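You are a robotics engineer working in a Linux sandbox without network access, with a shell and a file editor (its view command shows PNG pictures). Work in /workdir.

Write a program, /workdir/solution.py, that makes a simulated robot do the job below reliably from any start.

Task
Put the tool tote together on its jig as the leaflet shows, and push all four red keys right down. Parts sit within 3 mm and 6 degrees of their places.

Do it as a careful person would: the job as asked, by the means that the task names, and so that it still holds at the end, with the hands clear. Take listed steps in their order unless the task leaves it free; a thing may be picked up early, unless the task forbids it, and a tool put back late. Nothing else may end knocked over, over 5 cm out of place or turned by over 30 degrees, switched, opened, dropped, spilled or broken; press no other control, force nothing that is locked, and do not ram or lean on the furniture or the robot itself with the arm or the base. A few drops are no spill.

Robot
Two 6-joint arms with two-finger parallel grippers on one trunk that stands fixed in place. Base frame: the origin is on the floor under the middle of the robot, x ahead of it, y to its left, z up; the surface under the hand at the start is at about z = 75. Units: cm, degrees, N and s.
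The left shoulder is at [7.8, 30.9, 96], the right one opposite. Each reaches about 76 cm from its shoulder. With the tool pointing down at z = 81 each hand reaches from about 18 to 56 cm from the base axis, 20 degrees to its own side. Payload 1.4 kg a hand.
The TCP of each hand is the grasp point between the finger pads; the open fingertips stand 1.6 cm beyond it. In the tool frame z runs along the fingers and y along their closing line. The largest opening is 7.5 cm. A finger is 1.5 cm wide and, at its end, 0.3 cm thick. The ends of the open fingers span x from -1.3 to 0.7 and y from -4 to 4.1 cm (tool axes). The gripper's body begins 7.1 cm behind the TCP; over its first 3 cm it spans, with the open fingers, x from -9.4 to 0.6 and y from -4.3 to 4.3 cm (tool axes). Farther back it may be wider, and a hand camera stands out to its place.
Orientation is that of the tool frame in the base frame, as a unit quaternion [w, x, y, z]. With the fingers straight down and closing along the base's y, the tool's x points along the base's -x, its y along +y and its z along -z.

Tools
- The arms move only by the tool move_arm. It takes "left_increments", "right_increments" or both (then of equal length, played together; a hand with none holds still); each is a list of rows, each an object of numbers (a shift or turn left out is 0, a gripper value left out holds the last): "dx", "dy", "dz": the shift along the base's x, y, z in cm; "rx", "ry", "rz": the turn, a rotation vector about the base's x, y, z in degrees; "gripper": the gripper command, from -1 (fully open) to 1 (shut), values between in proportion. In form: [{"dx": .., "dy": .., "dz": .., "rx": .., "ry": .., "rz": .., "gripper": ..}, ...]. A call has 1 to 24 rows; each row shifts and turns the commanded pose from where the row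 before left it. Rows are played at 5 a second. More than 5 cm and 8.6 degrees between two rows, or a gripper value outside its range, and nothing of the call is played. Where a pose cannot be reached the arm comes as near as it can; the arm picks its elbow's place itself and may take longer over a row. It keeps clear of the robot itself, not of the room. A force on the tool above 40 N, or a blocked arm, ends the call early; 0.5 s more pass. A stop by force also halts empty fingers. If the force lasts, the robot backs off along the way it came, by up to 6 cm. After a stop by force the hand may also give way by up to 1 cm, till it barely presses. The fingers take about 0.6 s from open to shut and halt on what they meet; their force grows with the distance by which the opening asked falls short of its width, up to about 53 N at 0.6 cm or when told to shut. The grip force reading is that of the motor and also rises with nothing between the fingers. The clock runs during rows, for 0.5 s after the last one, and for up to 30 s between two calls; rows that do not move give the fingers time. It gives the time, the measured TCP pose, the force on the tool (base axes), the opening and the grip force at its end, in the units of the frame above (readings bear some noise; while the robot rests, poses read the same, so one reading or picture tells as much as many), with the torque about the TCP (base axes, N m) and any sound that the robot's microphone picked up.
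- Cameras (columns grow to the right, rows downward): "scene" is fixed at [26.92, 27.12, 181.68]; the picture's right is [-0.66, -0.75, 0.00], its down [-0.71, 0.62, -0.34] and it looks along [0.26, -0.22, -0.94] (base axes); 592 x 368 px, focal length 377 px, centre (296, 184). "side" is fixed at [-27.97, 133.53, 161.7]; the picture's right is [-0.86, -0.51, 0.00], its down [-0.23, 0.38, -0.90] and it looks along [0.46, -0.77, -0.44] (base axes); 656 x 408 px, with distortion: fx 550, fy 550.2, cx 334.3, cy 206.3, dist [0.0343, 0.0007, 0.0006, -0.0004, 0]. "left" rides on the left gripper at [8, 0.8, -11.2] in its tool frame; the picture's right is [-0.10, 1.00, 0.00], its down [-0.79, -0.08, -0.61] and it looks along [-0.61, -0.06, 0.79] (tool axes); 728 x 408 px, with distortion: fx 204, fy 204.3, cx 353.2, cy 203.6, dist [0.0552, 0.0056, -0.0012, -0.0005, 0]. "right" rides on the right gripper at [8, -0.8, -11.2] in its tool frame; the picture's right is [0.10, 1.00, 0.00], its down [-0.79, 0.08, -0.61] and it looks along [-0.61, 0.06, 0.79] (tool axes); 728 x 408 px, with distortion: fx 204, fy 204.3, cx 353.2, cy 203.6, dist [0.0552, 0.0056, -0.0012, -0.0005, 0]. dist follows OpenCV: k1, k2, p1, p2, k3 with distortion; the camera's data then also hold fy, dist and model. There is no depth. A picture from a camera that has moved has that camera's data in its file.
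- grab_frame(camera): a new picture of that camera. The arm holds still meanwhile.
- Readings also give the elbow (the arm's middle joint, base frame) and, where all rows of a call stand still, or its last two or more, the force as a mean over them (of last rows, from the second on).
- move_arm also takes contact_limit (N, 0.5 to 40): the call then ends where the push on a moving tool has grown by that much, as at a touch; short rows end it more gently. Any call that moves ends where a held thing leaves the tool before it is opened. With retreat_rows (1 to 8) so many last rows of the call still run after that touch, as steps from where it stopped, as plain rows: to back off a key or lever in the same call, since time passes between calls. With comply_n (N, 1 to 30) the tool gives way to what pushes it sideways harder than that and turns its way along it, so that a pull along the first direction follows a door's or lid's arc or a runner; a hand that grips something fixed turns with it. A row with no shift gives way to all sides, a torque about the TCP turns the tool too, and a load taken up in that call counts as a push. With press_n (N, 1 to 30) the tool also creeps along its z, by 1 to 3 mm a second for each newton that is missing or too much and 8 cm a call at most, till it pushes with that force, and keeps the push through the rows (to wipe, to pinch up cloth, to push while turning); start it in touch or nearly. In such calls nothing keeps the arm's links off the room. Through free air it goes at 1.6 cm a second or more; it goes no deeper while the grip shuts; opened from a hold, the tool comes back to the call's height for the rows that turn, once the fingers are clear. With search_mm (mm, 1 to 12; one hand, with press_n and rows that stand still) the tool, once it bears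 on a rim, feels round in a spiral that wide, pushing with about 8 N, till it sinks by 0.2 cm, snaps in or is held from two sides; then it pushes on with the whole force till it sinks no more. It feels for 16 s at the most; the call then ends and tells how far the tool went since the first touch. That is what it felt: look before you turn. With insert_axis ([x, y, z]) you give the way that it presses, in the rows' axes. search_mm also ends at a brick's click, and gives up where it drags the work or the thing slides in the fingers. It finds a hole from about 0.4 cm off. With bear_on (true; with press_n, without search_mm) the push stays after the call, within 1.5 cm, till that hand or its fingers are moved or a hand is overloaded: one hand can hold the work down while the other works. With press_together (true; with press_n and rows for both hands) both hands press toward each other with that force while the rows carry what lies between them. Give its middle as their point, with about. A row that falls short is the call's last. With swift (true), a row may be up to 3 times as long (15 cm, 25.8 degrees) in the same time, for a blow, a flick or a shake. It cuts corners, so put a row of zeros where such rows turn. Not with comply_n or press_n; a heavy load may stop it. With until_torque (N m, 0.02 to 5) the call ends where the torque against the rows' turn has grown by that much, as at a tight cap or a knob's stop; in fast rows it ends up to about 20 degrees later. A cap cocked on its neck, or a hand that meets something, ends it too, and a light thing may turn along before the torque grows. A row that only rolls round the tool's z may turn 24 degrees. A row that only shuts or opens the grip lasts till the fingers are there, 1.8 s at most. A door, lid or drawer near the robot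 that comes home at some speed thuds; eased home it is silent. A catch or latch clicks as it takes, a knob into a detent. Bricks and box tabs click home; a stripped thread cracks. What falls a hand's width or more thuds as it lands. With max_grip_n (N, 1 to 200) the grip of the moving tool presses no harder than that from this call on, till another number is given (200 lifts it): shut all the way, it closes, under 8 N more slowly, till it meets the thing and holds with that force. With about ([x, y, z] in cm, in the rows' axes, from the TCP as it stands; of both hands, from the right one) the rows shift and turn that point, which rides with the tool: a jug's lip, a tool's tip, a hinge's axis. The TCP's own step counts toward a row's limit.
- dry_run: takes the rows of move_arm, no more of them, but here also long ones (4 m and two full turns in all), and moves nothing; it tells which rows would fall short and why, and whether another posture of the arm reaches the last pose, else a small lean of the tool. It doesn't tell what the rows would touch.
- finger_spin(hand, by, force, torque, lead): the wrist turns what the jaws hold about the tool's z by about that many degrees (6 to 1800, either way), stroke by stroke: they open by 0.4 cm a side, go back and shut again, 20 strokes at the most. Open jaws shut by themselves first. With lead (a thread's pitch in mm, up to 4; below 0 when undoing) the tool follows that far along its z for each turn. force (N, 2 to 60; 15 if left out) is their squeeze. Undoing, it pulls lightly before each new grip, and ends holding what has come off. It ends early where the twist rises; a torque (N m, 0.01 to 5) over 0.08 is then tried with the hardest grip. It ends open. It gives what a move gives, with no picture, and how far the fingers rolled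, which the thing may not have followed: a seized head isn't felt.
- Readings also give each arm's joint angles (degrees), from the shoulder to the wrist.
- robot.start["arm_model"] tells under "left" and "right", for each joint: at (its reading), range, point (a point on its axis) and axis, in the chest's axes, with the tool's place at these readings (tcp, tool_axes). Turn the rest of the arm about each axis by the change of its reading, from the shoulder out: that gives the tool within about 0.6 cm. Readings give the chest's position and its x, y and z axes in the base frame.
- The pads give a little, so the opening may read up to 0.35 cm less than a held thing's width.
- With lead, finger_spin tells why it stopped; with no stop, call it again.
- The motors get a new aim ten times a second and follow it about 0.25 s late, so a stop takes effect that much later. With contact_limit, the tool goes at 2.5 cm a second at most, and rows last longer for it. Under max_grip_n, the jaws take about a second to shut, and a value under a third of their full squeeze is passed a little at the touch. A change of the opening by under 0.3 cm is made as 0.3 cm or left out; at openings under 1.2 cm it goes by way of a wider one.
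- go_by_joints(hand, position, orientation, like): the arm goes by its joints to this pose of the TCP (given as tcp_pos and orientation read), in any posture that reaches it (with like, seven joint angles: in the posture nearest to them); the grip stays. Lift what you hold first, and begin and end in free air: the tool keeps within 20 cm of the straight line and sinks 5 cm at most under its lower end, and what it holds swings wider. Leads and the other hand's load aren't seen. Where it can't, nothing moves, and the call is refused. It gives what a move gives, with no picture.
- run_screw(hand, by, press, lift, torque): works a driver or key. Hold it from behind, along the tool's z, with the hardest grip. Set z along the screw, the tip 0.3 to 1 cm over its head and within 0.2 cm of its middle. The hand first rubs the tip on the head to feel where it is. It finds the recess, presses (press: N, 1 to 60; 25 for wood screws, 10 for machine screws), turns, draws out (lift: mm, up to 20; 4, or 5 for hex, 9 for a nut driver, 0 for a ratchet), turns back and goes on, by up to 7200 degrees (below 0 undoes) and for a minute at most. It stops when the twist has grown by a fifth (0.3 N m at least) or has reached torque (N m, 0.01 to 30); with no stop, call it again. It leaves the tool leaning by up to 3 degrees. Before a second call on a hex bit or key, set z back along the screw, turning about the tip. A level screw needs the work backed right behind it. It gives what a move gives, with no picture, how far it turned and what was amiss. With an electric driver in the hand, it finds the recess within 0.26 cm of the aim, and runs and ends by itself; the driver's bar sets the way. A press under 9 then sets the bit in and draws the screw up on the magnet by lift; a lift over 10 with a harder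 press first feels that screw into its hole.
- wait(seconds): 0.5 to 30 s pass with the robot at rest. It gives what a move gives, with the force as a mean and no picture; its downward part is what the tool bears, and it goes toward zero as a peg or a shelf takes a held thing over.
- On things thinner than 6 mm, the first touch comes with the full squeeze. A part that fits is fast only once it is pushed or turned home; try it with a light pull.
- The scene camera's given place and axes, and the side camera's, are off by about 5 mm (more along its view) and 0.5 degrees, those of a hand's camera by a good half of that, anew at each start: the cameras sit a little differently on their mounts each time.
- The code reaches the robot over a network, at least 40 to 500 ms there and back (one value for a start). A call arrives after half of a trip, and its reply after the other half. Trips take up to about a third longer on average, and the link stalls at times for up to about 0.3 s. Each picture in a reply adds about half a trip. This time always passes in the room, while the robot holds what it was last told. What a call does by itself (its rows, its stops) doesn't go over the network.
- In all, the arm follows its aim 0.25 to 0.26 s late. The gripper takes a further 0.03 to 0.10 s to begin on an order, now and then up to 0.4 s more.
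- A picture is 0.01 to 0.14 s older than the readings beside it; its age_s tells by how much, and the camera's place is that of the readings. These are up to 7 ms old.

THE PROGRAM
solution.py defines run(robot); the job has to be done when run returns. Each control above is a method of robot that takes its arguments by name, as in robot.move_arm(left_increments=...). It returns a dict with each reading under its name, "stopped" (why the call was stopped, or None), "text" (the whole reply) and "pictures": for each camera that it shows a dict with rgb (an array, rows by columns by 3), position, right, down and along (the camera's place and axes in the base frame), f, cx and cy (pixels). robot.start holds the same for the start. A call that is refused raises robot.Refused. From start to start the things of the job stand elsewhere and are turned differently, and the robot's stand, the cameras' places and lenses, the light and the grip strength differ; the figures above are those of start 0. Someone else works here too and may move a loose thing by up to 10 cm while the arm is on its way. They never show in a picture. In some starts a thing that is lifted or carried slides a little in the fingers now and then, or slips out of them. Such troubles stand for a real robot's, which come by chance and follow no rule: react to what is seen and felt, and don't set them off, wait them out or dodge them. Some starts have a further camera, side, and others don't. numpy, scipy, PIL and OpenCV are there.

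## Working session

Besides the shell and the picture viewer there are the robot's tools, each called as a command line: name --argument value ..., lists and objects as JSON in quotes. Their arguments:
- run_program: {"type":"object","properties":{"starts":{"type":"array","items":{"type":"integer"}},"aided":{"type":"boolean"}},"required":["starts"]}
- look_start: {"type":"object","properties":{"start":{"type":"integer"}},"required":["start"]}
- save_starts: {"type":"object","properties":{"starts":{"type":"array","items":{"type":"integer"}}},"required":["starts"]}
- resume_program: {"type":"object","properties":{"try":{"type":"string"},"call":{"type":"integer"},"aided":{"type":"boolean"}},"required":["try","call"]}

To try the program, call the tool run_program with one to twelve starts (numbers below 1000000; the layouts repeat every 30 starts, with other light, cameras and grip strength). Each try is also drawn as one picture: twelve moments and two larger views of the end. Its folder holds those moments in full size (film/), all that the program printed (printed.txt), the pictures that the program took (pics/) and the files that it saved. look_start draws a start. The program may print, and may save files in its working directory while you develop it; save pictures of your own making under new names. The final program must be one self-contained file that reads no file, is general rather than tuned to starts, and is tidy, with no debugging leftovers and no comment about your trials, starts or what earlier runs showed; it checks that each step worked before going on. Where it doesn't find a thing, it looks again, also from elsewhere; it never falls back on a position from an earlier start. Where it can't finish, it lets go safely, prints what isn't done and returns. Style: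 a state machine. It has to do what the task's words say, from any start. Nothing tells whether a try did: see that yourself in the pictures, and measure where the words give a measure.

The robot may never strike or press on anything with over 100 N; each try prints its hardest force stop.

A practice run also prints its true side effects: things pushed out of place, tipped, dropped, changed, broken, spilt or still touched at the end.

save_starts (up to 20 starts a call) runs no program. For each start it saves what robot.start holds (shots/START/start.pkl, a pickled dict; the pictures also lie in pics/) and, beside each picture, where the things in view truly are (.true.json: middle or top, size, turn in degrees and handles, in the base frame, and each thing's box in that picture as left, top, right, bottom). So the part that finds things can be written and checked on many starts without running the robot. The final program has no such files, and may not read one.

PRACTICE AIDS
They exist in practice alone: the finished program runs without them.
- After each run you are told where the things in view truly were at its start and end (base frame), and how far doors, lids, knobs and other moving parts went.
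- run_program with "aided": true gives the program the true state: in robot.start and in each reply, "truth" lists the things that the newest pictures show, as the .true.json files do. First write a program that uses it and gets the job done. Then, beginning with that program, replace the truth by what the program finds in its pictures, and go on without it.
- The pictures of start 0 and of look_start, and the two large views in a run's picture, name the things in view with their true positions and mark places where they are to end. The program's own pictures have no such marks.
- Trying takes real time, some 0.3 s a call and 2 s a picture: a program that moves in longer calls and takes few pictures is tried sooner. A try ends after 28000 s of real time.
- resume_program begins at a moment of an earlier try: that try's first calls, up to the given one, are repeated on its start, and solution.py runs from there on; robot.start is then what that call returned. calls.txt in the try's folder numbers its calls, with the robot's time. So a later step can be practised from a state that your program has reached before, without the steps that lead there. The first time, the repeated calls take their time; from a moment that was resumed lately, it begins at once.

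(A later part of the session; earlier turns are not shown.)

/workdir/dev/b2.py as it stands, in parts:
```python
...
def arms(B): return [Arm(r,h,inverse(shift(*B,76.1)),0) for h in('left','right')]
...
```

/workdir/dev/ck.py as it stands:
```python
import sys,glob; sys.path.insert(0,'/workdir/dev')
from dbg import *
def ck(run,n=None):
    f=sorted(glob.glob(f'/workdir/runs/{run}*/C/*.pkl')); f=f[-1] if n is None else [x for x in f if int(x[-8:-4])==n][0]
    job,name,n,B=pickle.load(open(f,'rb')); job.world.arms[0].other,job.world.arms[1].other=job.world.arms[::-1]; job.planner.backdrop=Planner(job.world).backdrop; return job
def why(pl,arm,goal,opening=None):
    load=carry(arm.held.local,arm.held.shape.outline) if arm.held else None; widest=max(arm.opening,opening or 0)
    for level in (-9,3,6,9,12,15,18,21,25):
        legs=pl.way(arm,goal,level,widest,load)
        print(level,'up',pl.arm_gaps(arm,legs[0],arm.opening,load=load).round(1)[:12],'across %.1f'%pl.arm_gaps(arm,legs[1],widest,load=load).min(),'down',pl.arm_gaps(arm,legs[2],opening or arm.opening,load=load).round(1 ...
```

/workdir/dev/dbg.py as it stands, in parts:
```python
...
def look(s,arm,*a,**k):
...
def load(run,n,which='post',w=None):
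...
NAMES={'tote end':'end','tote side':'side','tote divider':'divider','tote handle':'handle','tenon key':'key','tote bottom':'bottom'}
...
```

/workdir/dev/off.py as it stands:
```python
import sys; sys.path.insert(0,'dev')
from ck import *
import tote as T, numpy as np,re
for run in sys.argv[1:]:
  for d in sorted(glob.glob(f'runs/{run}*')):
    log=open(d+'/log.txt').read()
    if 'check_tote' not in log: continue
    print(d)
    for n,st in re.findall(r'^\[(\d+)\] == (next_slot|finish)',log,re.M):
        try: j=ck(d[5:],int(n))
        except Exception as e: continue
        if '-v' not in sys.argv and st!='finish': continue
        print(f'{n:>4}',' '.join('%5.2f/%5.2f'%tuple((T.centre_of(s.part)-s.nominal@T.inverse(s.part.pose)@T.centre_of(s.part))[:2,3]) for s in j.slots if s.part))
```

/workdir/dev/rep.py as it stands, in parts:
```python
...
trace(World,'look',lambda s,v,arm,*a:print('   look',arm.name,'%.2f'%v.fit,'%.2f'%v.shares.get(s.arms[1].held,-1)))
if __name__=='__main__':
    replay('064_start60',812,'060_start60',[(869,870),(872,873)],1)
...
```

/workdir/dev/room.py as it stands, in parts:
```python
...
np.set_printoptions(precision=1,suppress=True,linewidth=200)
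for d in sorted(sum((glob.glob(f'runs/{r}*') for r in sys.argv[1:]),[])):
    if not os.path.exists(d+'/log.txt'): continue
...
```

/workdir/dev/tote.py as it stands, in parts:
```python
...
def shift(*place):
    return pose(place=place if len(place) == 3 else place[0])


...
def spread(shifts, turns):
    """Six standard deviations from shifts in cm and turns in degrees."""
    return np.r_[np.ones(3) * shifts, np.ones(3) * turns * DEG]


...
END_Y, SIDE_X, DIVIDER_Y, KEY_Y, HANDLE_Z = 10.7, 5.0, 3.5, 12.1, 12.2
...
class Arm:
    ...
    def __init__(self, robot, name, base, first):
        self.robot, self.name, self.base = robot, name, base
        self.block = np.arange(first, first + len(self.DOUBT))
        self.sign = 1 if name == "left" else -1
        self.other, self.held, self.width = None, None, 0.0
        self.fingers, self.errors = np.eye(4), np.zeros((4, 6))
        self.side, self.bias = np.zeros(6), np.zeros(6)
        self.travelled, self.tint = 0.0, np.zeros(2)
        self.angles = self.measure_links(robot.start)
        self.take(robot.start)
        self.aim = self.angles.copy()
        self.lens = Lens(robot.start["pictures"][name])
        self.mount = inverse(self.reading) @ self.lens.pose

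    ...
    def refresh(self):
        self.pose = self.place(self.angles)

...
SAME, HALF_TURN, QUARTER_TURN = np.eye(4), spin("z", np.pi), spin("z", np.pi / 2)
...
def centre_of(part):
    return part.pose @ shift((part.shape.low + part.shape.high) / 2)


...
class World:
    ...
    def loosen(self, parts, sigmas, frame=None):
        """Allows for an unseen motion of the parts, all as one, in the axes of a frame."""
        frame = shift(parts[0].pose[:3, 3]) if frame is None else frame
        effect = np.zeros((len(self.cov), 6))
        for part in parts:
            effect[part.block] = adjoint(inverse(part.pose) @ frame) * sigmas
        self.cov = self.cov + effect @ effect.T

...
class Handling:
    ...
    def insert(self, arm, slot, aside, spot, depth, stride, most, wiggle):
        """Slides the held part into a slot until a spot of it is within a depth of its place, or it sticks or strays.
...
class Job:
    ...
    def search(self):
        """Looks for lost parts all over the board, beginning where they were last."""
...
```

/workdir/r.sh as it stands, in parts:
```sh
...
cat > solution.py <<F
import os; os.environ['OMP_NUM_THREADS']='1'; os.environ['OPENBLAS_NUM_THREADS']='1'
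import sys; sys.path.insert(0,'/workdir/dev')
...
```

```bash
cd /workdir; sync; python dev/off.py 065_start87 -v;  python dev/off.py 065_start83 -v | tail -5; awk '/== push_handle/{f=1} f' runs/065_start87/log.txt | grep -v "look\|travel\|slide\|observer\|grip\|find\|confirm\|took\|recapture" | cut -c1-210
```

```text
runs/065_start87
  24 -0.01/-0.00
  73  0.04/-0.09  0.09/-0.09
 128  0.02/ 0.05  0.03/ 0.09  0.04/ 0.07
 193  0.08/ 0.05  0.10/ 0.04  0.10/ 0.01  0.12/ 0.05
 286  0.07/ 0.05  0.11/ 0.15  0.09/ 0.11  0.10/ 0.07  0.07/ 0.05
 341  0.12/ 0.01  0.09/ 0.08  0.05/-0.09  0.11/ 0.01  0.05/-0.03  0.07/ 0.09
 402  0.04/ 0.05  0.10/ 0.09  0.05/-0.07  0.15/ 0.11  0.08/-0.01  0.07/ 0.09  0.09/-0.01
 469  0.06/ 0.09  0.08/ 0.26  0.02/ 0.02  0.07/ 0.19  0.06/-0.01  0.08/ 0.25  0.05/ 0.07  0.14/ 0.28
 514  0.03/ 0.07  0.06/ 0.22 -0.03/-0.01  0.05/ 0.16  0.02/-0.05  0.07/ 0.25  0.01/ 0.05  0.20/ 0.19  0.12/ 0.08
 532  0.02/ 0.07  0.04/ 0.20 -0.04/-0.02  0.06/ 0.15  0.02/-0.05  0.06/ 0.25  0.00/ 0.05  0.20/ 0.18  0.11/ 0.08
 630  0.05/-0.00  0.04/-0.01  0.03/-0.08  0.10/ 0.09  0.04/-0.17  0.06/ 0.10  0.03/-0.11  0.22/-0.00  0.19/-0.09  0.04/ 0.07
 706  0.08/-0.04  0.12/ 0.02  0.06/-0.13  0.14/ 0.03  0.04/-0.23  0.07/-0.12  0.07/-0.15  0.28/-0.15  0.31/-0.15  0.09/ 0.10  0.15/ 0.09
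 796  0.03/ 0.01  0.09/ 0.12  0.03/ 0.06  0.10/ 0.17  0.04/-0.05  0.05/ 0.03  0.07/ 0.02  0.26/-0.01  0.30/ 0.05  0.04/ 0.21  0.12/ 0.21  0.04/ 0.17
 806  0.02/ 0.05  0.07/ 0.17 -0.02/ 0.18  0.10/ 0.15  0.03/-0.02  0.05/ 0.04  0.06/ 0.04  0.26/ 0.05  0.31/ 0.09  0.04/ 0.25  0.16/ 0.31  0.04/ 0.21
 670  0.00/ 0.03  0.19/ 0.19 -0.03/-0.04  0.18/ 0.14 -0.03/-0.00  0.07/ 0.07  0.05/ 0.21 -0.07/ 0.18  0.20/ 0.23
 779  0.04/ 0.04  0.16/ 0.10 -0.05/-0.07  0.18/ 0.13 -0.02/-0.08  0.12/-0.07  0.05/ 0.13 -0.05/-0.05  0.32/-0.01  0.07/ 0.14
 881  0.03/ 0.03  0.18/ 0.12 -0.04/-0.13  0.12/ 0.11 -0.02/-0.12  0.10/-0.12  0.09/-0.01 -0.03/-0.10  0.34/-0.09  0.04/ 0.18  0.15/ 0.14
 976  0.01/ 0.04  0.17/ 0.22 -0.03/ 0.04  0.09/ 0.23 -0.04/ 0.02  0.08/ 0.06  0.09/ 0.15 -0.03/ 0.10  0.34/ 0.13  0.05/ 0.21  0.12/ 0.27 -0.03/ 0.12
 986  0.00/ 0.05  0.14/ 0.16 -0.08/ 0.04  0.10/ 0.15 -0.04/ 0.00  0.07/ 0.06  0.05/ 0.14 -0.03/ 0.08  0.34/ 0.11  0.04/ 0.21  0.13/ 0.26 -0.02/ 0.10
[597] == push_handle handle t=904
[603]  watch handle at (0.07 10.61 -0.06 | 0.2 0.4 0.8) inhand (-0.06 -0.01 -0.01 | -0.3 0.1 -0.2) true(0.0 10.5 12.2 y-89 t0) est-true(0.10 0.06 -0.05)
[604]  stroke f [-0. -0. -0.]  to (0.00 9.11 0.00 |  at (0.14 8.92 0.08 | -0.3 -0.0 0.1) F [ 1.  0. -1.]
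[605]  stroke f [-0. -0. -0.]  to (0.00 7.42 0.00 |  at (0.12 7.29 0.00 | -0.2 0.1 0.2) F [3. 1. 1.]
[606]  stroke f [-0. -0. -0.]  to (0.00 5.79 0.00 |  at (0.11 5.63 0.04 | -0.2 0.1 0.2) F [-1.  1. -1.]
[608]  watch handle at (0.05 5.64 0.02 | -0.3 -0.1 0.3) inhand (-0.07 -0.02 -0.01 | -0.5 0.0 -0.1) true(0.0 5.6 12.3 y-90 t1) est-true(0.08 -0.01 -0.07)
[610]  watch handle at (0.06 5.61 0.02 | -0.3 -0.2 0.2) inhand (-0.08 -0.02 -0.01 | -0.6 0.0 -0.1) true(0.0 5.6 12.3 y-90 t1) est-true(0.08 -0.01 -0.06)
[611]  stroke f [-0. -0. -0.]  to (0.00 4.91 0.00 |  at (-0.01 4.92 -0.01 | 0.1 -0.3 -0.1) F [-2.  1. -1.]
[612]  stroke f [-0. -0. -0.]  to (0.00 4.22 0.00 |  at (0.08 4.38 0.03 | 0.0 0.0 0.1) F [-4. -0. -1.]
[613]  stroke f [-0. -0. -0.]  to (0.00 3.68 0.00 |  at (0.14 3.73 -0.01 | 0.0 0.1 0.3) F [-0.  1. -1.]
[614]  stroke f [-0. -0. -0.]  to (0.00 3.35 0.00 |  at (0.17 3.42 -0.01 | -0.0 0.0 0.3) F [1. 1. 0.]
[616]  watch handle at (0.10 3.48 -0.03 | -0.1 -0.0 0.3) inhand (-0.08 -0.02 -0.01 | -0.6 -0.0 -0.1) true(0.1 3.4 12.2 y-90 t0) est-true(0.03 0.01 -0.01)
[617]  stroke f [-0. -0. -0.]  to (0.00 2.78 0.00 |  at (0.19 2.80 0.02 | -0.1 -0.0 0.3) F [-1.  0. -0.]
[618]  stroke f [-0. -0. -0.]  to (0.00 2.10 0.00 |  at (0.11 2.24 0.03 | -0.0 -0.1 0.1) F [0. 0. 1.]
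[619]  stroke f [-0. -0. -0.]  to (0.00 1.54 0.00 |  at (0.14 1.60 0.07 | -0.1 -0.0 0.3) F [-2.  1. -2.]
[620]  stroke f [-0. -0. -0.]  to (0.00 0.90 0.00 |  at (0.14 0.97 -0.00 | 0.0 -0.1 0.3) F [-1. -0. -1.]
[621]  stroke f [-0. -0. -0.]  to (0.00 0.27 0.00 |  at (0.17 0.26 -0.02 | 0.0 -0.1 0.3) F [ 0.  1. -0.]
[623]  watch handle at (0.08 0.22 -0.02 | 0.1 -0.0 0.2) inhand (-0.09 -0.02 -0.01 | -0.6 -0.0 -0.1) true(0.1 0.2 12.2 y-90 t0) est-true(0.01 -0.01 -0.00)
[626]  watch handle at (0.10 0.01 -0.02 | 0.0 -0.2 0.4) inhand (-0.09 -0.02 -0.02 | -0.6 -0.1 -0.1) true(0.1 0.0 12.2 y-90 t0) est-true(0.02 -0.04 0.00)
[626] == release handle t=936
[630] == check_fit handle t=940 (0.04 0.07 0.00 | 0.0 0.0 -0.0) true(0.0 0.1 12.2 y-90 t0) est-true(0.04 -0.03 0.00)
[630] == next_slot handle t=940 (0.04 0.07 0.00 | 0.0 0.0 -0.0) true(0.0 0.1 12.2 y-90 t0) est-true(0.04 -0.03 0.00)
[630] == fetch left key of the handle t=940
[639] == fetch left key of the handle t=959
[650]  watch key at (-15.95 24.18 -9.90 | 87.9 -24.8 -25.0) inhand (0.09 0.00 -0.00 | -0.0 0.3 0.0) true(-15.9 36.3 2.9 y97 t90) est-true(0.00 0.05 0.01)
[650] == carry_over left key of the handle t=972
[654] == fit_key left key of the handle t=981
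[661]  watch key at (-0.06 0.24 4.31 | -0.6 0.1 0.1) inhand (0.07 0.00 -0.04 | 0.1 0.9 -0.2) true(0.0 12.4 17.1 y-90 t0) est-true(0.00 -0.01 0.03)
[666]  watch key at (-0.07 0.17 3.26 | -0.2 0.1 -0.1) inhand (0.08 0.00 -0.05 | 0.1 1.3 -0.3) true(0.0 12.3 16.0 y-90 t1) est-true(-0.01 0.00 0.07)
[667]  stroke f [-0. -0. -0.]  to (0.00 0.00 2.56 |  at (0.10 0.06 2.83 | 0.1 -0.4 -0.2) F [-2. -1.  1.]
[668]  stroke f [-0. -0. -0.]  to (0.00 0.00 2.13 |  at (0.17 -0.07 2.50 | 0.2 -0.5 -0.2) F [-1.  0.  1.]
[669]  stroke f [-0. -0. -0.]  to (0.00 0.00 1.80 |  at (0.15 -0.08 2.05 | 0.0 -0.3 -0.1) F [0. 1. 1.]
[670]  stroke f [-0. -0. -0.]  to (0.00 0.00 1.65 |  at (0.09 -0.10 1.85 | -0.0 -0.1 -0.3) F [-1. -0.  0.]
[671]  stroke f [-0. -0. -0.]  to (0.00 0.00 1.65 |  at (0.06 -0.09 1.66 | -0.1 -0.0 0.1) F [ 2.  0. -0.]
[673]  watch key at (0.02 -0.12 1.64 | -0.4 0.0 -0.0) inhand (0.06 0.00 -0.02 | 0.1 1.6 -0.2) true(0.1 12.0 14.4 y-90 t1) est-true(0.01 0.01 0.06)
[674]  stroke f [-0. -0. -0.]  to (0.00 0.00 0.94 |  at (0.04 0.02 1.23 | -0.1 -0.3 -0.1) F [0. 0. 1.]
[675]  stroke f [-0. -0. -0.]  to (0.00 0.00 0.53 |  at (-0.02 -0.08 0.76 | 0.0 -0.1 -0.1) F [-2. -1.  0.]
[676]  stroke f [-0. -0. -0.]  to (0.00 0.00 0.06 |  at (0.00 0.00 0.36 | 0.0 0.1 -0.1) F [ 0. -2.  0.]
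[677]  stroke f [-0. -0. -0.]  to (0.00 0.00 -0.05 | at (0.02 0.03 0.10 | 0.0 0.1 -0.1) F [-7. -2.  0.]
[678]  stroke f [-0. -0. -0.]  to (0.00 0.00 -0.05 | at (0.06 0.07 0.18 | -0.1 -0.1 -0.1) F [4. 0. 0.]
[679]  stroke f [-0. -0. -1.] W to (0.00 0.00 -0.05 | at (0.03 0.09 -0.04 | 0.6 -0.0 -0.2) F [-2.  0.  0.]
[681]  watch key at (-0.01 0.04 0.03 | 0.6 -0.2 -0.3) inhand (0.07 0.00 -0.04 | 0.1 1.5 -0.2) true(0.1 12.2 12.8 y-91 t2) est-true(0.04 0.00 0.03)
[683]  watch key at (-0.01 0.02 0.04 | 0.7 -0.2 -0.3) inhand (0.07 0.00 -0.06 | 0.1 1.5 -0.1) true(0.1 12.2 12.8 y-91 t2) est-true(0.04 0.01 0.05)
[683] == release left key of the handle t=1014
[687] == seat_key left key of the handle t=1019 (0.15 0.10 0.01 | -0.4 -0.1 0.3) true(0.1 12.2 12.8 y-91 t0) est-true(0.05 -0.00 0.01)
[704]  press [ 0.   2.4  4.8  8.4 12.  12.  12.   7.2  3.6  0. ] miss (0.02 0.16 -0.13 | 0.1 -0.2 -0.1) F [ 1. -1. -1.] true(0.1 12.2 12.8 y-91 t0) est-true(0.04 -0.00 0.01)
[706] == check_fit left key of the handle t=1047 (0.15 0.09 -0.04 | -0.5 -0.1 0.3) true(0.1 12.2 12.8 y-91 t0) est-true(0.05 -0.01 -0.04)
[706] == next_slot left key of the handle t=1047 (0.15 0.09 -0.04 | -0.5 -0.1 0.3) true(0.1 12.2 12.8 y-91 t0) est-true(0.05 -0.01 -0.04)
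[706] == fetch right key of the handle t=1047
[709] == fetch right key of the handle t=1055
[718]  watch key at (-6.93 36.99 -10.02 | 39.0 105.3 102.8) inhand (0.24 -0.04 0.07 | 0.1 1.5 -4.2) true(-6.9 25.0 2.8 y-85 t90) est-true(0.04 -0.00 -0.00)
[718] == relay right key of the handle t=1070
[724]  watch key at (-13.05 8.90 -10.50 | 77.3 -53.9 -53.9) inhand (0.23 -0.02 0.07 | 0.3 1.0 -4.4) true(-12.9 -3.1 2.3 y-176 t89) est-true(-0.09 0.01 0.01)
[726]  watch key at (-13.05 9.06 -11.55 | 77.6 -54.0 -54.6) inhand (0.23 -0.01 0.06 | 0.4 0.9 -4.5) true(-13.0 -2.9 1.3 y136 t90) est-true(0.02 -0.02 -0.04)
[739] == fetch right key of the handle t=1114
[749]  watch key at (-12.90 9.28 -10.28 | -56.4 -83.0 84.4) inhand (-0.36 -0.00 0.20 | -0.3 1.6 -0.5) true(-13.0 -2.7 2.7 y124 t90) est-true(0.22 0.04 -0.15)
[749] == carry_over right key of the handle t=1127
[754] == fit_key right key of the handle t=1140
[760]  watch key at (0.06 -0.25 4.65 | -1.9 -1.2 -0.5) inhand (-0.20 0.01 0.02 | -1.4 -0.0 -0.8) true(0.1 -12.2 17.4 y90 t2) est-true(0.00 0.03 0.05)
[763]  watch key at (0.05 -0.21 3.05 | -0.6 0.4 -0.2) inhand (-0.23 0.01 0.04 | -1.5 -0.1 -0.6) true(0.0 -12.1 15.9 y91 t2) est-true(0.10 -0.02 -0.05)
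[764]  stroke f [-0.  0. -0.]  to (0.00 0.00 2.35 |  at (0.08 0.01 2.39 | -0.0 -0.4 0.1) F [ 0. -0. -0.]
[765]  stroke f [-0.  0. -0.]  to (0.00 0.00 1.69 |  at (0.05 0.01 1.81 | -0.0 -0.0 0.0) F [-0. -0.  2.]
[766]  stroke f [-0.  0. -0.]  to (0.00 0.00 1.65 |  at (0.05 0.01 1.81 | -0.0 -0.0 0.0) F [-1. -1.  0.]
[767]  stroke f [-0.  0. -1.] W to (-0.02 -0.00 1.65  at (-0.05 -0.09 1.21 | -0.8 0.6 -0.2) F [-6.  0.  0.]
[769]  watch key at (0.05 -0.16 1.28 | -0.9 0.7 -0.4) inhand (-0.21 0.02 -0.00 | -1.5 -0.3 -0.4) true(0.0 -12.0 14.1 y91 t2) est-true(0.05 -0.05 -0.02)
[770]  stroke f [-0.  0. -0.]  to (0.00 0.00 0.59 |  at (0.08 -0.04 0.78 | 0.0 -0.2 0.1) F [-3. -0.  0.]
[771]  stroke f [-0.  0. -0.]  to (0.00 0.00 0.08 |  at (0.11 -0.02 0.42 | 0.1 0.0 -0.1) F [ 0. -0.  1.]
[772]  stroke f [-0.  0. -0.]  to (0.00 0.00 -0.05 | at (0.13 -0.01 0.26 | 0.1 -0.1 -0.0) F [-1.  1.  1.]
[773]  stroke f [-0.  0. -1.] W to (0.00 0.00 -0.05 | at (0.13 -0.05 0.03 | -0.1 0.0 -0.1) F [-4. -0.  1.]
[775]  watch key at (0.08 -0.03 -0.01 | -0.2 0.1 -0.1) inhand (-0.22 0.02 0.03 | -1.5 -0.4 -0.3) true(0.0 -11.9 12.8 y91 t1) est-true(0.10 -0.00 -0.01)
[778]  watch key at (0.06 -0.07 0.25 | 0.3 0.2 0.1) inhand (-0.22 0.02 0.02 | -1.5 -0.1 -0.3) true(0.0 -11.9 13.1 y91 t2) est-true(0.08 -0.07 -0.05)
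[778] == release right key of the handle t=1172
[782] == seat_key right key of the handle t=1176 (0.04 0.16 0.03 | 0.4 -0.0 -0.3) true(0.0 -12.0 12.8 y89 t0) est-true(0.04 0.06 0.03)
[794]  press [ 0.   2.4  4.8  8.4 12.  12.  12.   7.2  3.6  0. ] miss (-0.20 0.59 1.03 | 1.2 -1.2 0.5) F [-3. -2. -2.] true(0.0 -11.7 12.9 y90 t4) est-true(0.04 -0.24 -0.07)
[796] == check_fit right key of the handle t=1195 (0.04 0.17 0.06 | 0.0 0.0 -0.2) true(0.0 -11.7 12.8 y90 t0) est-true(0.04 -0.23 0.06)
[796] == next_slot right key of the handle t=1195 (0.04 0.17 0.06 | 0.0 0.0 -0.2) true(0.0 -11.7 12.8 y90 t0) est-true(0.04 -0.23 0.06)
[796] == check_tote right key of the handle t=1195 (0.04 0.17 0.06 | 0.0 0.0 -0.2) true(0.0 -11.7 12.8 y90 t0) est-true(0.04 -0.23 0.06)
[806] == finish right key of the handle t=1214 (0.04 0.21 0.01 | 0.0 0.1 -0.2) true(0.0 -11.7 12.8 y90 t0) est-true(0.04 -0.19 0.01)
[806] ## The tote is together, with all four keys down.
```

```bash
cd /workdir; python - <<'F'
import glob,re,numpy as np
np.set_printoptions(precision=2,suppress=True,linewidth=200)
R={}
for f in sorted(glob.glob('runs/05[2-8]*/log.txt')+glob.glob('runs/06[45]*/log.txt')):
    for l in open(f):
        m=re.match(r'\[(\d+)\] == seat_key (.*?) t=.*?(true\((.*?) y)?(.*est-true.*)?$',l)
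        if m:
            lab=m[2]; t=re.search(r'true\((\S+) (\S+) (\S+) y',l); t0=np.array(t.groups(),float) if t else np.full(3,np.nan)
        m=re.search(r'press .*miss \((.*?)\|',l)
        if m:
            t=re.search(r'true\((\S+) (\S+) (\S+) y',l); t1=np.array(t.groups(),float) if t else np.full(3,np.nan)
            R.setdefault(lab,[]).append((f.split('/')[1],l.split()[0],np.array(m[1].split(),float),t0,t1))
for lab,rs in R.items():
    M=np.array([r[2] for r in rs]); D=np.array([r[4]-r[3] for r in rs])
    print(lab,len(rs),'miss mean',M.mean(0),'sd',M.std(0),'moved mean',np.nanmean(D,0),'sd',np.nanstd(D,0),'z before',np.unique([r[3][2] for r in rs],return_counts=True))
    for r in rs:
        if np.abs(r[2]).max()>0.35 or np.abs(r[4]-r[3]).max()>0.15: print('   ',*r)
F
sed -n '/== seat_key right key of the handle/,/== check_fit/p' runs/065_start87/log.txt | cut -c1-190
```

```text
left key of the bottom 24 miss mean [ 0.    0.09 -0.12] sd [0.09 0.09 0.07] moved mean [ 0. -0.  0.] sd [0.   0.03 0.  ] z before (array([3.6]), array([24]))
right key of the bottom 23 miss mean [ 0.01 -0.04 -0.13] sd [0.08 0.06 0.08] moved mean [0.01 0.02 0.  ] sd [0.03 0.04 0.  ] z before (array([3.6]), array([23]))
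left key of the handle 23 miss mean [-0.01  0.08 -0.22] sd [0.08 0.11 0.14] moved mean [-0.    0.01  0.  ] sd [0.02 0.09 0.  ] z before (array([12.8]), array([23]))
    055_start42 [725] [-0.04 -0.03 -0.31] [ 0.1 12.  12.8] [ 0.1 12.2 12.8]
    055_start44 [734] [ 0.02 -0.   -0.25] [ 0.  12.  12.8] [ 0.  12.2 12.8]
    058_start49 [727] [-0.12  0.24 -0.44] [ 0.1 12.1 12.8] [ 0.1 12.2 12.8]
    065_start82 [769] [-0.11  0.24 -0.66] [ 0.  12.2 12.8] [ 0.  12.2 12.8]
    065_start89 [804] [ 0.05  0.36 -0.21] [ 0.  12.2 12.8] [ 0.  12.  12.8]
right key of the handle 22 miss mean [-0.02  0.06 -0.13] sd [0.07 0.15 0.27] moved mean [-0.   -0.07  0.  ] sd [0.02 0.14 0.02] z before (array([12.8]), array([22]))
    055_start42 [953] [-0.14 -0.05 -0.35] [  0.  -12.   12.8] [ -0.1 -12.2  12.8]
    055_start44 [830] [-0.05  0.2   0.02] [  0.  -12.   12.8] [  0.  -12.2  12.8]
    058_start46 [851] [-0.06  0.13 -0.37] [  0.  -11.9  12.8] [  0.  -12.2  12.8]
    064_start62 [813] [-0.05  0.1  -0.35] [ -0.1 -12.   12.8] [ -0.1 -12.2  12.8]
    064_start78 [808] [-0.05 -0.17 -0.26] [ -0.1 -12.2  12.8] [ -0.1 -12.   12.8]
    065_start85 [894] [ 0.05 -0.01  0.05] [ -0.1 -11.9  12.8] [ -0.1 -12.1  12.8]
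    065_start87 [794] [-0.2   0.59  1.03] [  0.  -12.   12.8] [  0.  -11.7  12.9]
    065_start88 [854] [-0.04  0.08 -0.24] [ -0.2 -12.   12.8] [ -0.2 -12.2  12.8]
[782] == seat_key right key of the handle t=1176 (0.04 0.16 0.03 | 0.4 -0.0 -0.3) true(0.0 -12.0 12.8 y89 t0) est-true(0.04 0.06 0.03)
[783]  grip r 0 -> 0.0
[786]  travel l (-27.90 46.57 27.01) miss (0.01 0.11 0.20 | 0.4 -0.7 -0.1) room 5
[788]  travel r (0.04 -13.06 19.13) miss (-0.09 -0.05 -0.02 | -0.4 0.2 -0.2) room 6
[789] look right fit 0.90 0.4s bottom:0.89 end:0.97 side:0.69 side:0.91 divider:0.49 divider:0.52 handle:0.93 key:0.68
[790]  slide r  to (0.04 -12.76 17.43) miss (-0.07 0.12 -0.26 | -0.1 0.4 -0.1) F [-7.  1. -2.]
[791]  slide r  to (0.04 -12.76 17.43) miss (0.06 -0.05 0.14 | 0.2 -0.3 0.3) F [-2.  0. -0.]
[792]  slide r  to (0.04 -12.76 17.43) miss (0.02 -0.08 -0.05 | 0.0 0.1 -0.2) F [-4. -0. -2.]
[793] look right fit 0.87 0.5s bottom:1.00 end:0.82 side:0.69 side:0.91 divider:0.49 divider:0.43 handle:0.89 key:0.68
[794]  press [ 0.   2.4  4.8  8.4 12.  12.  12.   7.2  3.6  0. ] miss (-0.20 0.59 1.03 | 1.2 -1.2 0.5) F [-3. -2. -2.] true(0.0 -11.7 12.9 y90 t4) est-true(0.04 -0.24 -0.07)
[796] look right fit 0.82 0.5s bottom:0.77 end:0.48 side:0.66 side:0.99 divider:0.63 divider:0.60 handle:0.92 key:0.92
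[796] == check_fit right key of the handle t=1195 (0.04 0.17 0.06 | 0.0 0.0 -0.2) true(0.0 -11.7 12.8 y90 t0) est-true(0.04 -0.23 0.06)
```

```bash
cd /workdir; cat > dev/fin.py <<'F'
import os; os.environ['OMP_NUM_THREADS']='1'
import sys; sys.path.insert(0,'dev')
from ck import *
import dbg,re,tote as T
def finals(pattern):
    for d in sorted(sum((glob.glob(f'runs/{r}*') for r in pattern),[])):
        if not os.path.exists(d+'/log.txt'): continue
        log=open(d+'/log.txt').read()
        if '== check_tote' not in log: continue
        tail=log[log.rindex('== check_tote')-8:]
        n0=int(re.search(r'\[(\d+)\] == check_tote',tail)[1]); looks=[int(x) for x in re.findall(r'^\[(\d+)\] look',tail,re.M)]
        yield d,n0,looks
def measure(d,n0,looks,prior):
    job,name,n,B=pickle.load(open(f'{d}/C/{n0:04d}.pkl','rb')); w=job.world; w.arms[0].other,w.arms[1].other=w.arms[::-1]
    prior(job)
    for n in looks:
        L=pickle.load(open(f'{d}/L/{n:04d}.pkl','rb')); pic=L['pic']; pic['rgb']=cv2.imdecode(pic['png'],1)
        class Rb:
            def grab_frame(s,camera): return dict(pictures={camera:pic})
        for a,st in zip(w.arms,L['pre'][1][-2:]):
            for k in ('angles','side','travelled','opening'): setattr(a,k,st[k])
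            a.robot=Rb(); a.refresh()
        w.look([a for a in w.arms if a.name==L['arm']][0])
    out=[]
    for s in job.slots:
        if s.kind in ('key','handle'):
            c=centre_of(s.part)[:3,3]; ts=np.array([t['centre'] for t in L['truth'] if NAMES.get(t['name'])==s.kind])-B
            t=ts[np.linalg.norm(ts-c,axis=1).argmin()]
            out.append(np.r_[(c-s.nominal[:3,3])[:2],(t-s.nominal[:3,3])[:2]] if np.linalg.norm(t-c)<1 else np.full(4,np.nan))
    return np.array(out)
def old(job):
    for part in job.world.parts: job.world.loosen([part],spread(0.05,0.5))
def new(job,a=0.15,b=1.0,c=0.1):
    w=job.world; S=job.slots
    w.loosen(w.parts,spread((0.06,a,0),(0,0,0.5)),SAME)
    top=[s.part for s in S[-3:]]
    w.loosen(top,spread((0.02,a,0),0))
    for s in S[1:3]: w.loosen([s.part],spread((0,0.05,0),(b,0,0)),shift(0,s.sign*END_Y,3))
    for part in w.parts: w.loosen([part],spread((0.03,c,0.05),0.5))
if __name__=='__main__':
    F=list(finals(['055','058','064','065']))
    for name,prior in (('old',old),('new',new)):
        R=np.array([measure(*f,prior) for f in F]); E=R[...,:2]-R[...,2:]
        print(name,'mean',np.nanmean(E,0).ravel(),'\n   rms',np.sqrt(np.nanmean(E**2,0)).ravel(),'\n   max',np.nanmax(np.abs(E),0).ravel())
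        if name=='new':
            for f,r in zip(F,R): print(f[0][5:],'est',np.hypot(*r[:,:2].T),'true',np.hypot(*r[:,2:].T),'handle y %.2f %.2f'%tuple(r[2,[1,3]]))
F
time python dev/fin.py
```

```text
old mean [-0.02  0.04 -0.    0.07  0.    0.16  0.02  0.04  0.01  0.06] 
   rms [0.04 0.06 0.04 0.08 0.04 0.2  0.05 0.1  0.03 0.1 ] 
   max [0.07 0.12 0.12 0.14 0.06 0.34 0.16 0.31 0.07 0.21]
new mean [-0.01 -0.04 -0.03  0.03 -0.01  0.02  0.02 -0.04 -0.02 -0.02] 
   rms [0.03 0.05 0.05 0.04 0.04 0.06 0.04 0.06 0.04 0.03] 
   max [0.07 0.12 0.09 0.09 0.08 0.15 0.09 0.1  0.07 0.07]
055_start40 est [0.18 0.18 0.15 0.21 0.16] true [0.2  0.14 0.14 0.2  0.14] handle y 0.12 0.10
055_start41 est [0.18 0.07 0.13 0.26 0.1 ] true [0.14 0.14 0.14 0.28 0.14] handle y 0.11 0.10
055_start42 est [0.07 0.17 0.02 0.08 0.16] true [0.14 0.22 0.1  0.1  0.14] handle y -0.01 -0.10
055_start44 est [0.06 0.1  0.04 0.03 0.08] true [0.1 0.1 0.  0.1 0.1] handle y 0.04 0.00
055_start45 est [0.08 0.14 0.04 0.08 0.07] true [0.14 0.22 0.1  0.14 0.1 ] handle y -0.03 0.00
058_start46 est [0.12 0.1  0.06 0.08 0.11] true [0.14 0.1  0.1  0.14 0.1 ] handle y 0.05 -0.10
058_start47 est [0.12 0.14 0.13 0.17 0.16] true [0.2  0.14 0.14 0.2  0.14] handle y 0.10 0.10
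058_start48 est [0.05 0.17 0.05 0.08 0.13] true [0.1  0.14 0.1  0.1  0.1 ] handle y 0.01 -0.10
058_start49 est [0.08 0.15 0.06 0.09 0.2 ] true [0.14 0.22 0.   0.14 0.2 ] handle y -0.03 0.00
058_start50 est [0.06 0.12 0.03 0.04 0.04] true [0.1 0.1 0.  0.1 0. ] handle y 0.02 0.00
058_start51 est [0.11 0.19 0.05 0.1  0.11] true [0.1  0.14 0.   0.1  0.14] handle y -0.01 0.00
064_start60 est [0.03 0.18 0.08 0.05 0.13] true [0.1  0.22 0.1  0.1  0.1 ] handle y -0.02 0.00
064_start62 est [0.08 0.16 0.15 0.09 0.16] true [0.1  0.22 0.14 0.1  0.14] handle y -0.11 -0.10
064_start78 est [0.05 0.2  0.03 0.06 0.05] true [0.  0.2 0.  0.1 0.1] handle y -0.01 0.00
065_start82 est [0.2  0.1  0.12 0.15 0.04] true [0.14 0.1  0.1  0.22 0.  ] handle y -0.05 0.00
065_start83 est [0.12 0.09 0.12 0.24 0.08] true [0.22 0.1  0.22 0.32 0.1 ] handle y 0.12 0.20
065_start84 est [0.05 0.18 0.13 0.07 0.23] true [0.1  0.22 0.14 0.   0.14] handle y -0.10 -0.10
065_start85 est [0.06 0.12 0.09 0.03 0.15] true [0.1  0.14 0.14 0.   0.1 ] handle y -0.00 -0.10
065_start86 est [0.13 0.19 0.06 0.05 0.17] true [0.14 0.22 0.1  0.   0.14] handle y -0.04 -0.10
065_start87 est [0.21 0.02 0.41 0.44 0.36] true [0.22 0.   0.5  0.5  0.4 ] handle y 0.41 0.50
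065_start88 est [0.11 0.17 0.1  0.16 0.24] true [0.14 0.14 0.2  0.14 0.22] handle y -0.10 -0.20
065_start89 est [0.13 0.19 0.07 0.08 0.17] true [0.14 0.14 0.1  0.1  0.1 ] handle y -0.01 0.00
real	0m57.821s
user	0m55.732s
sys	0m1.513s
```

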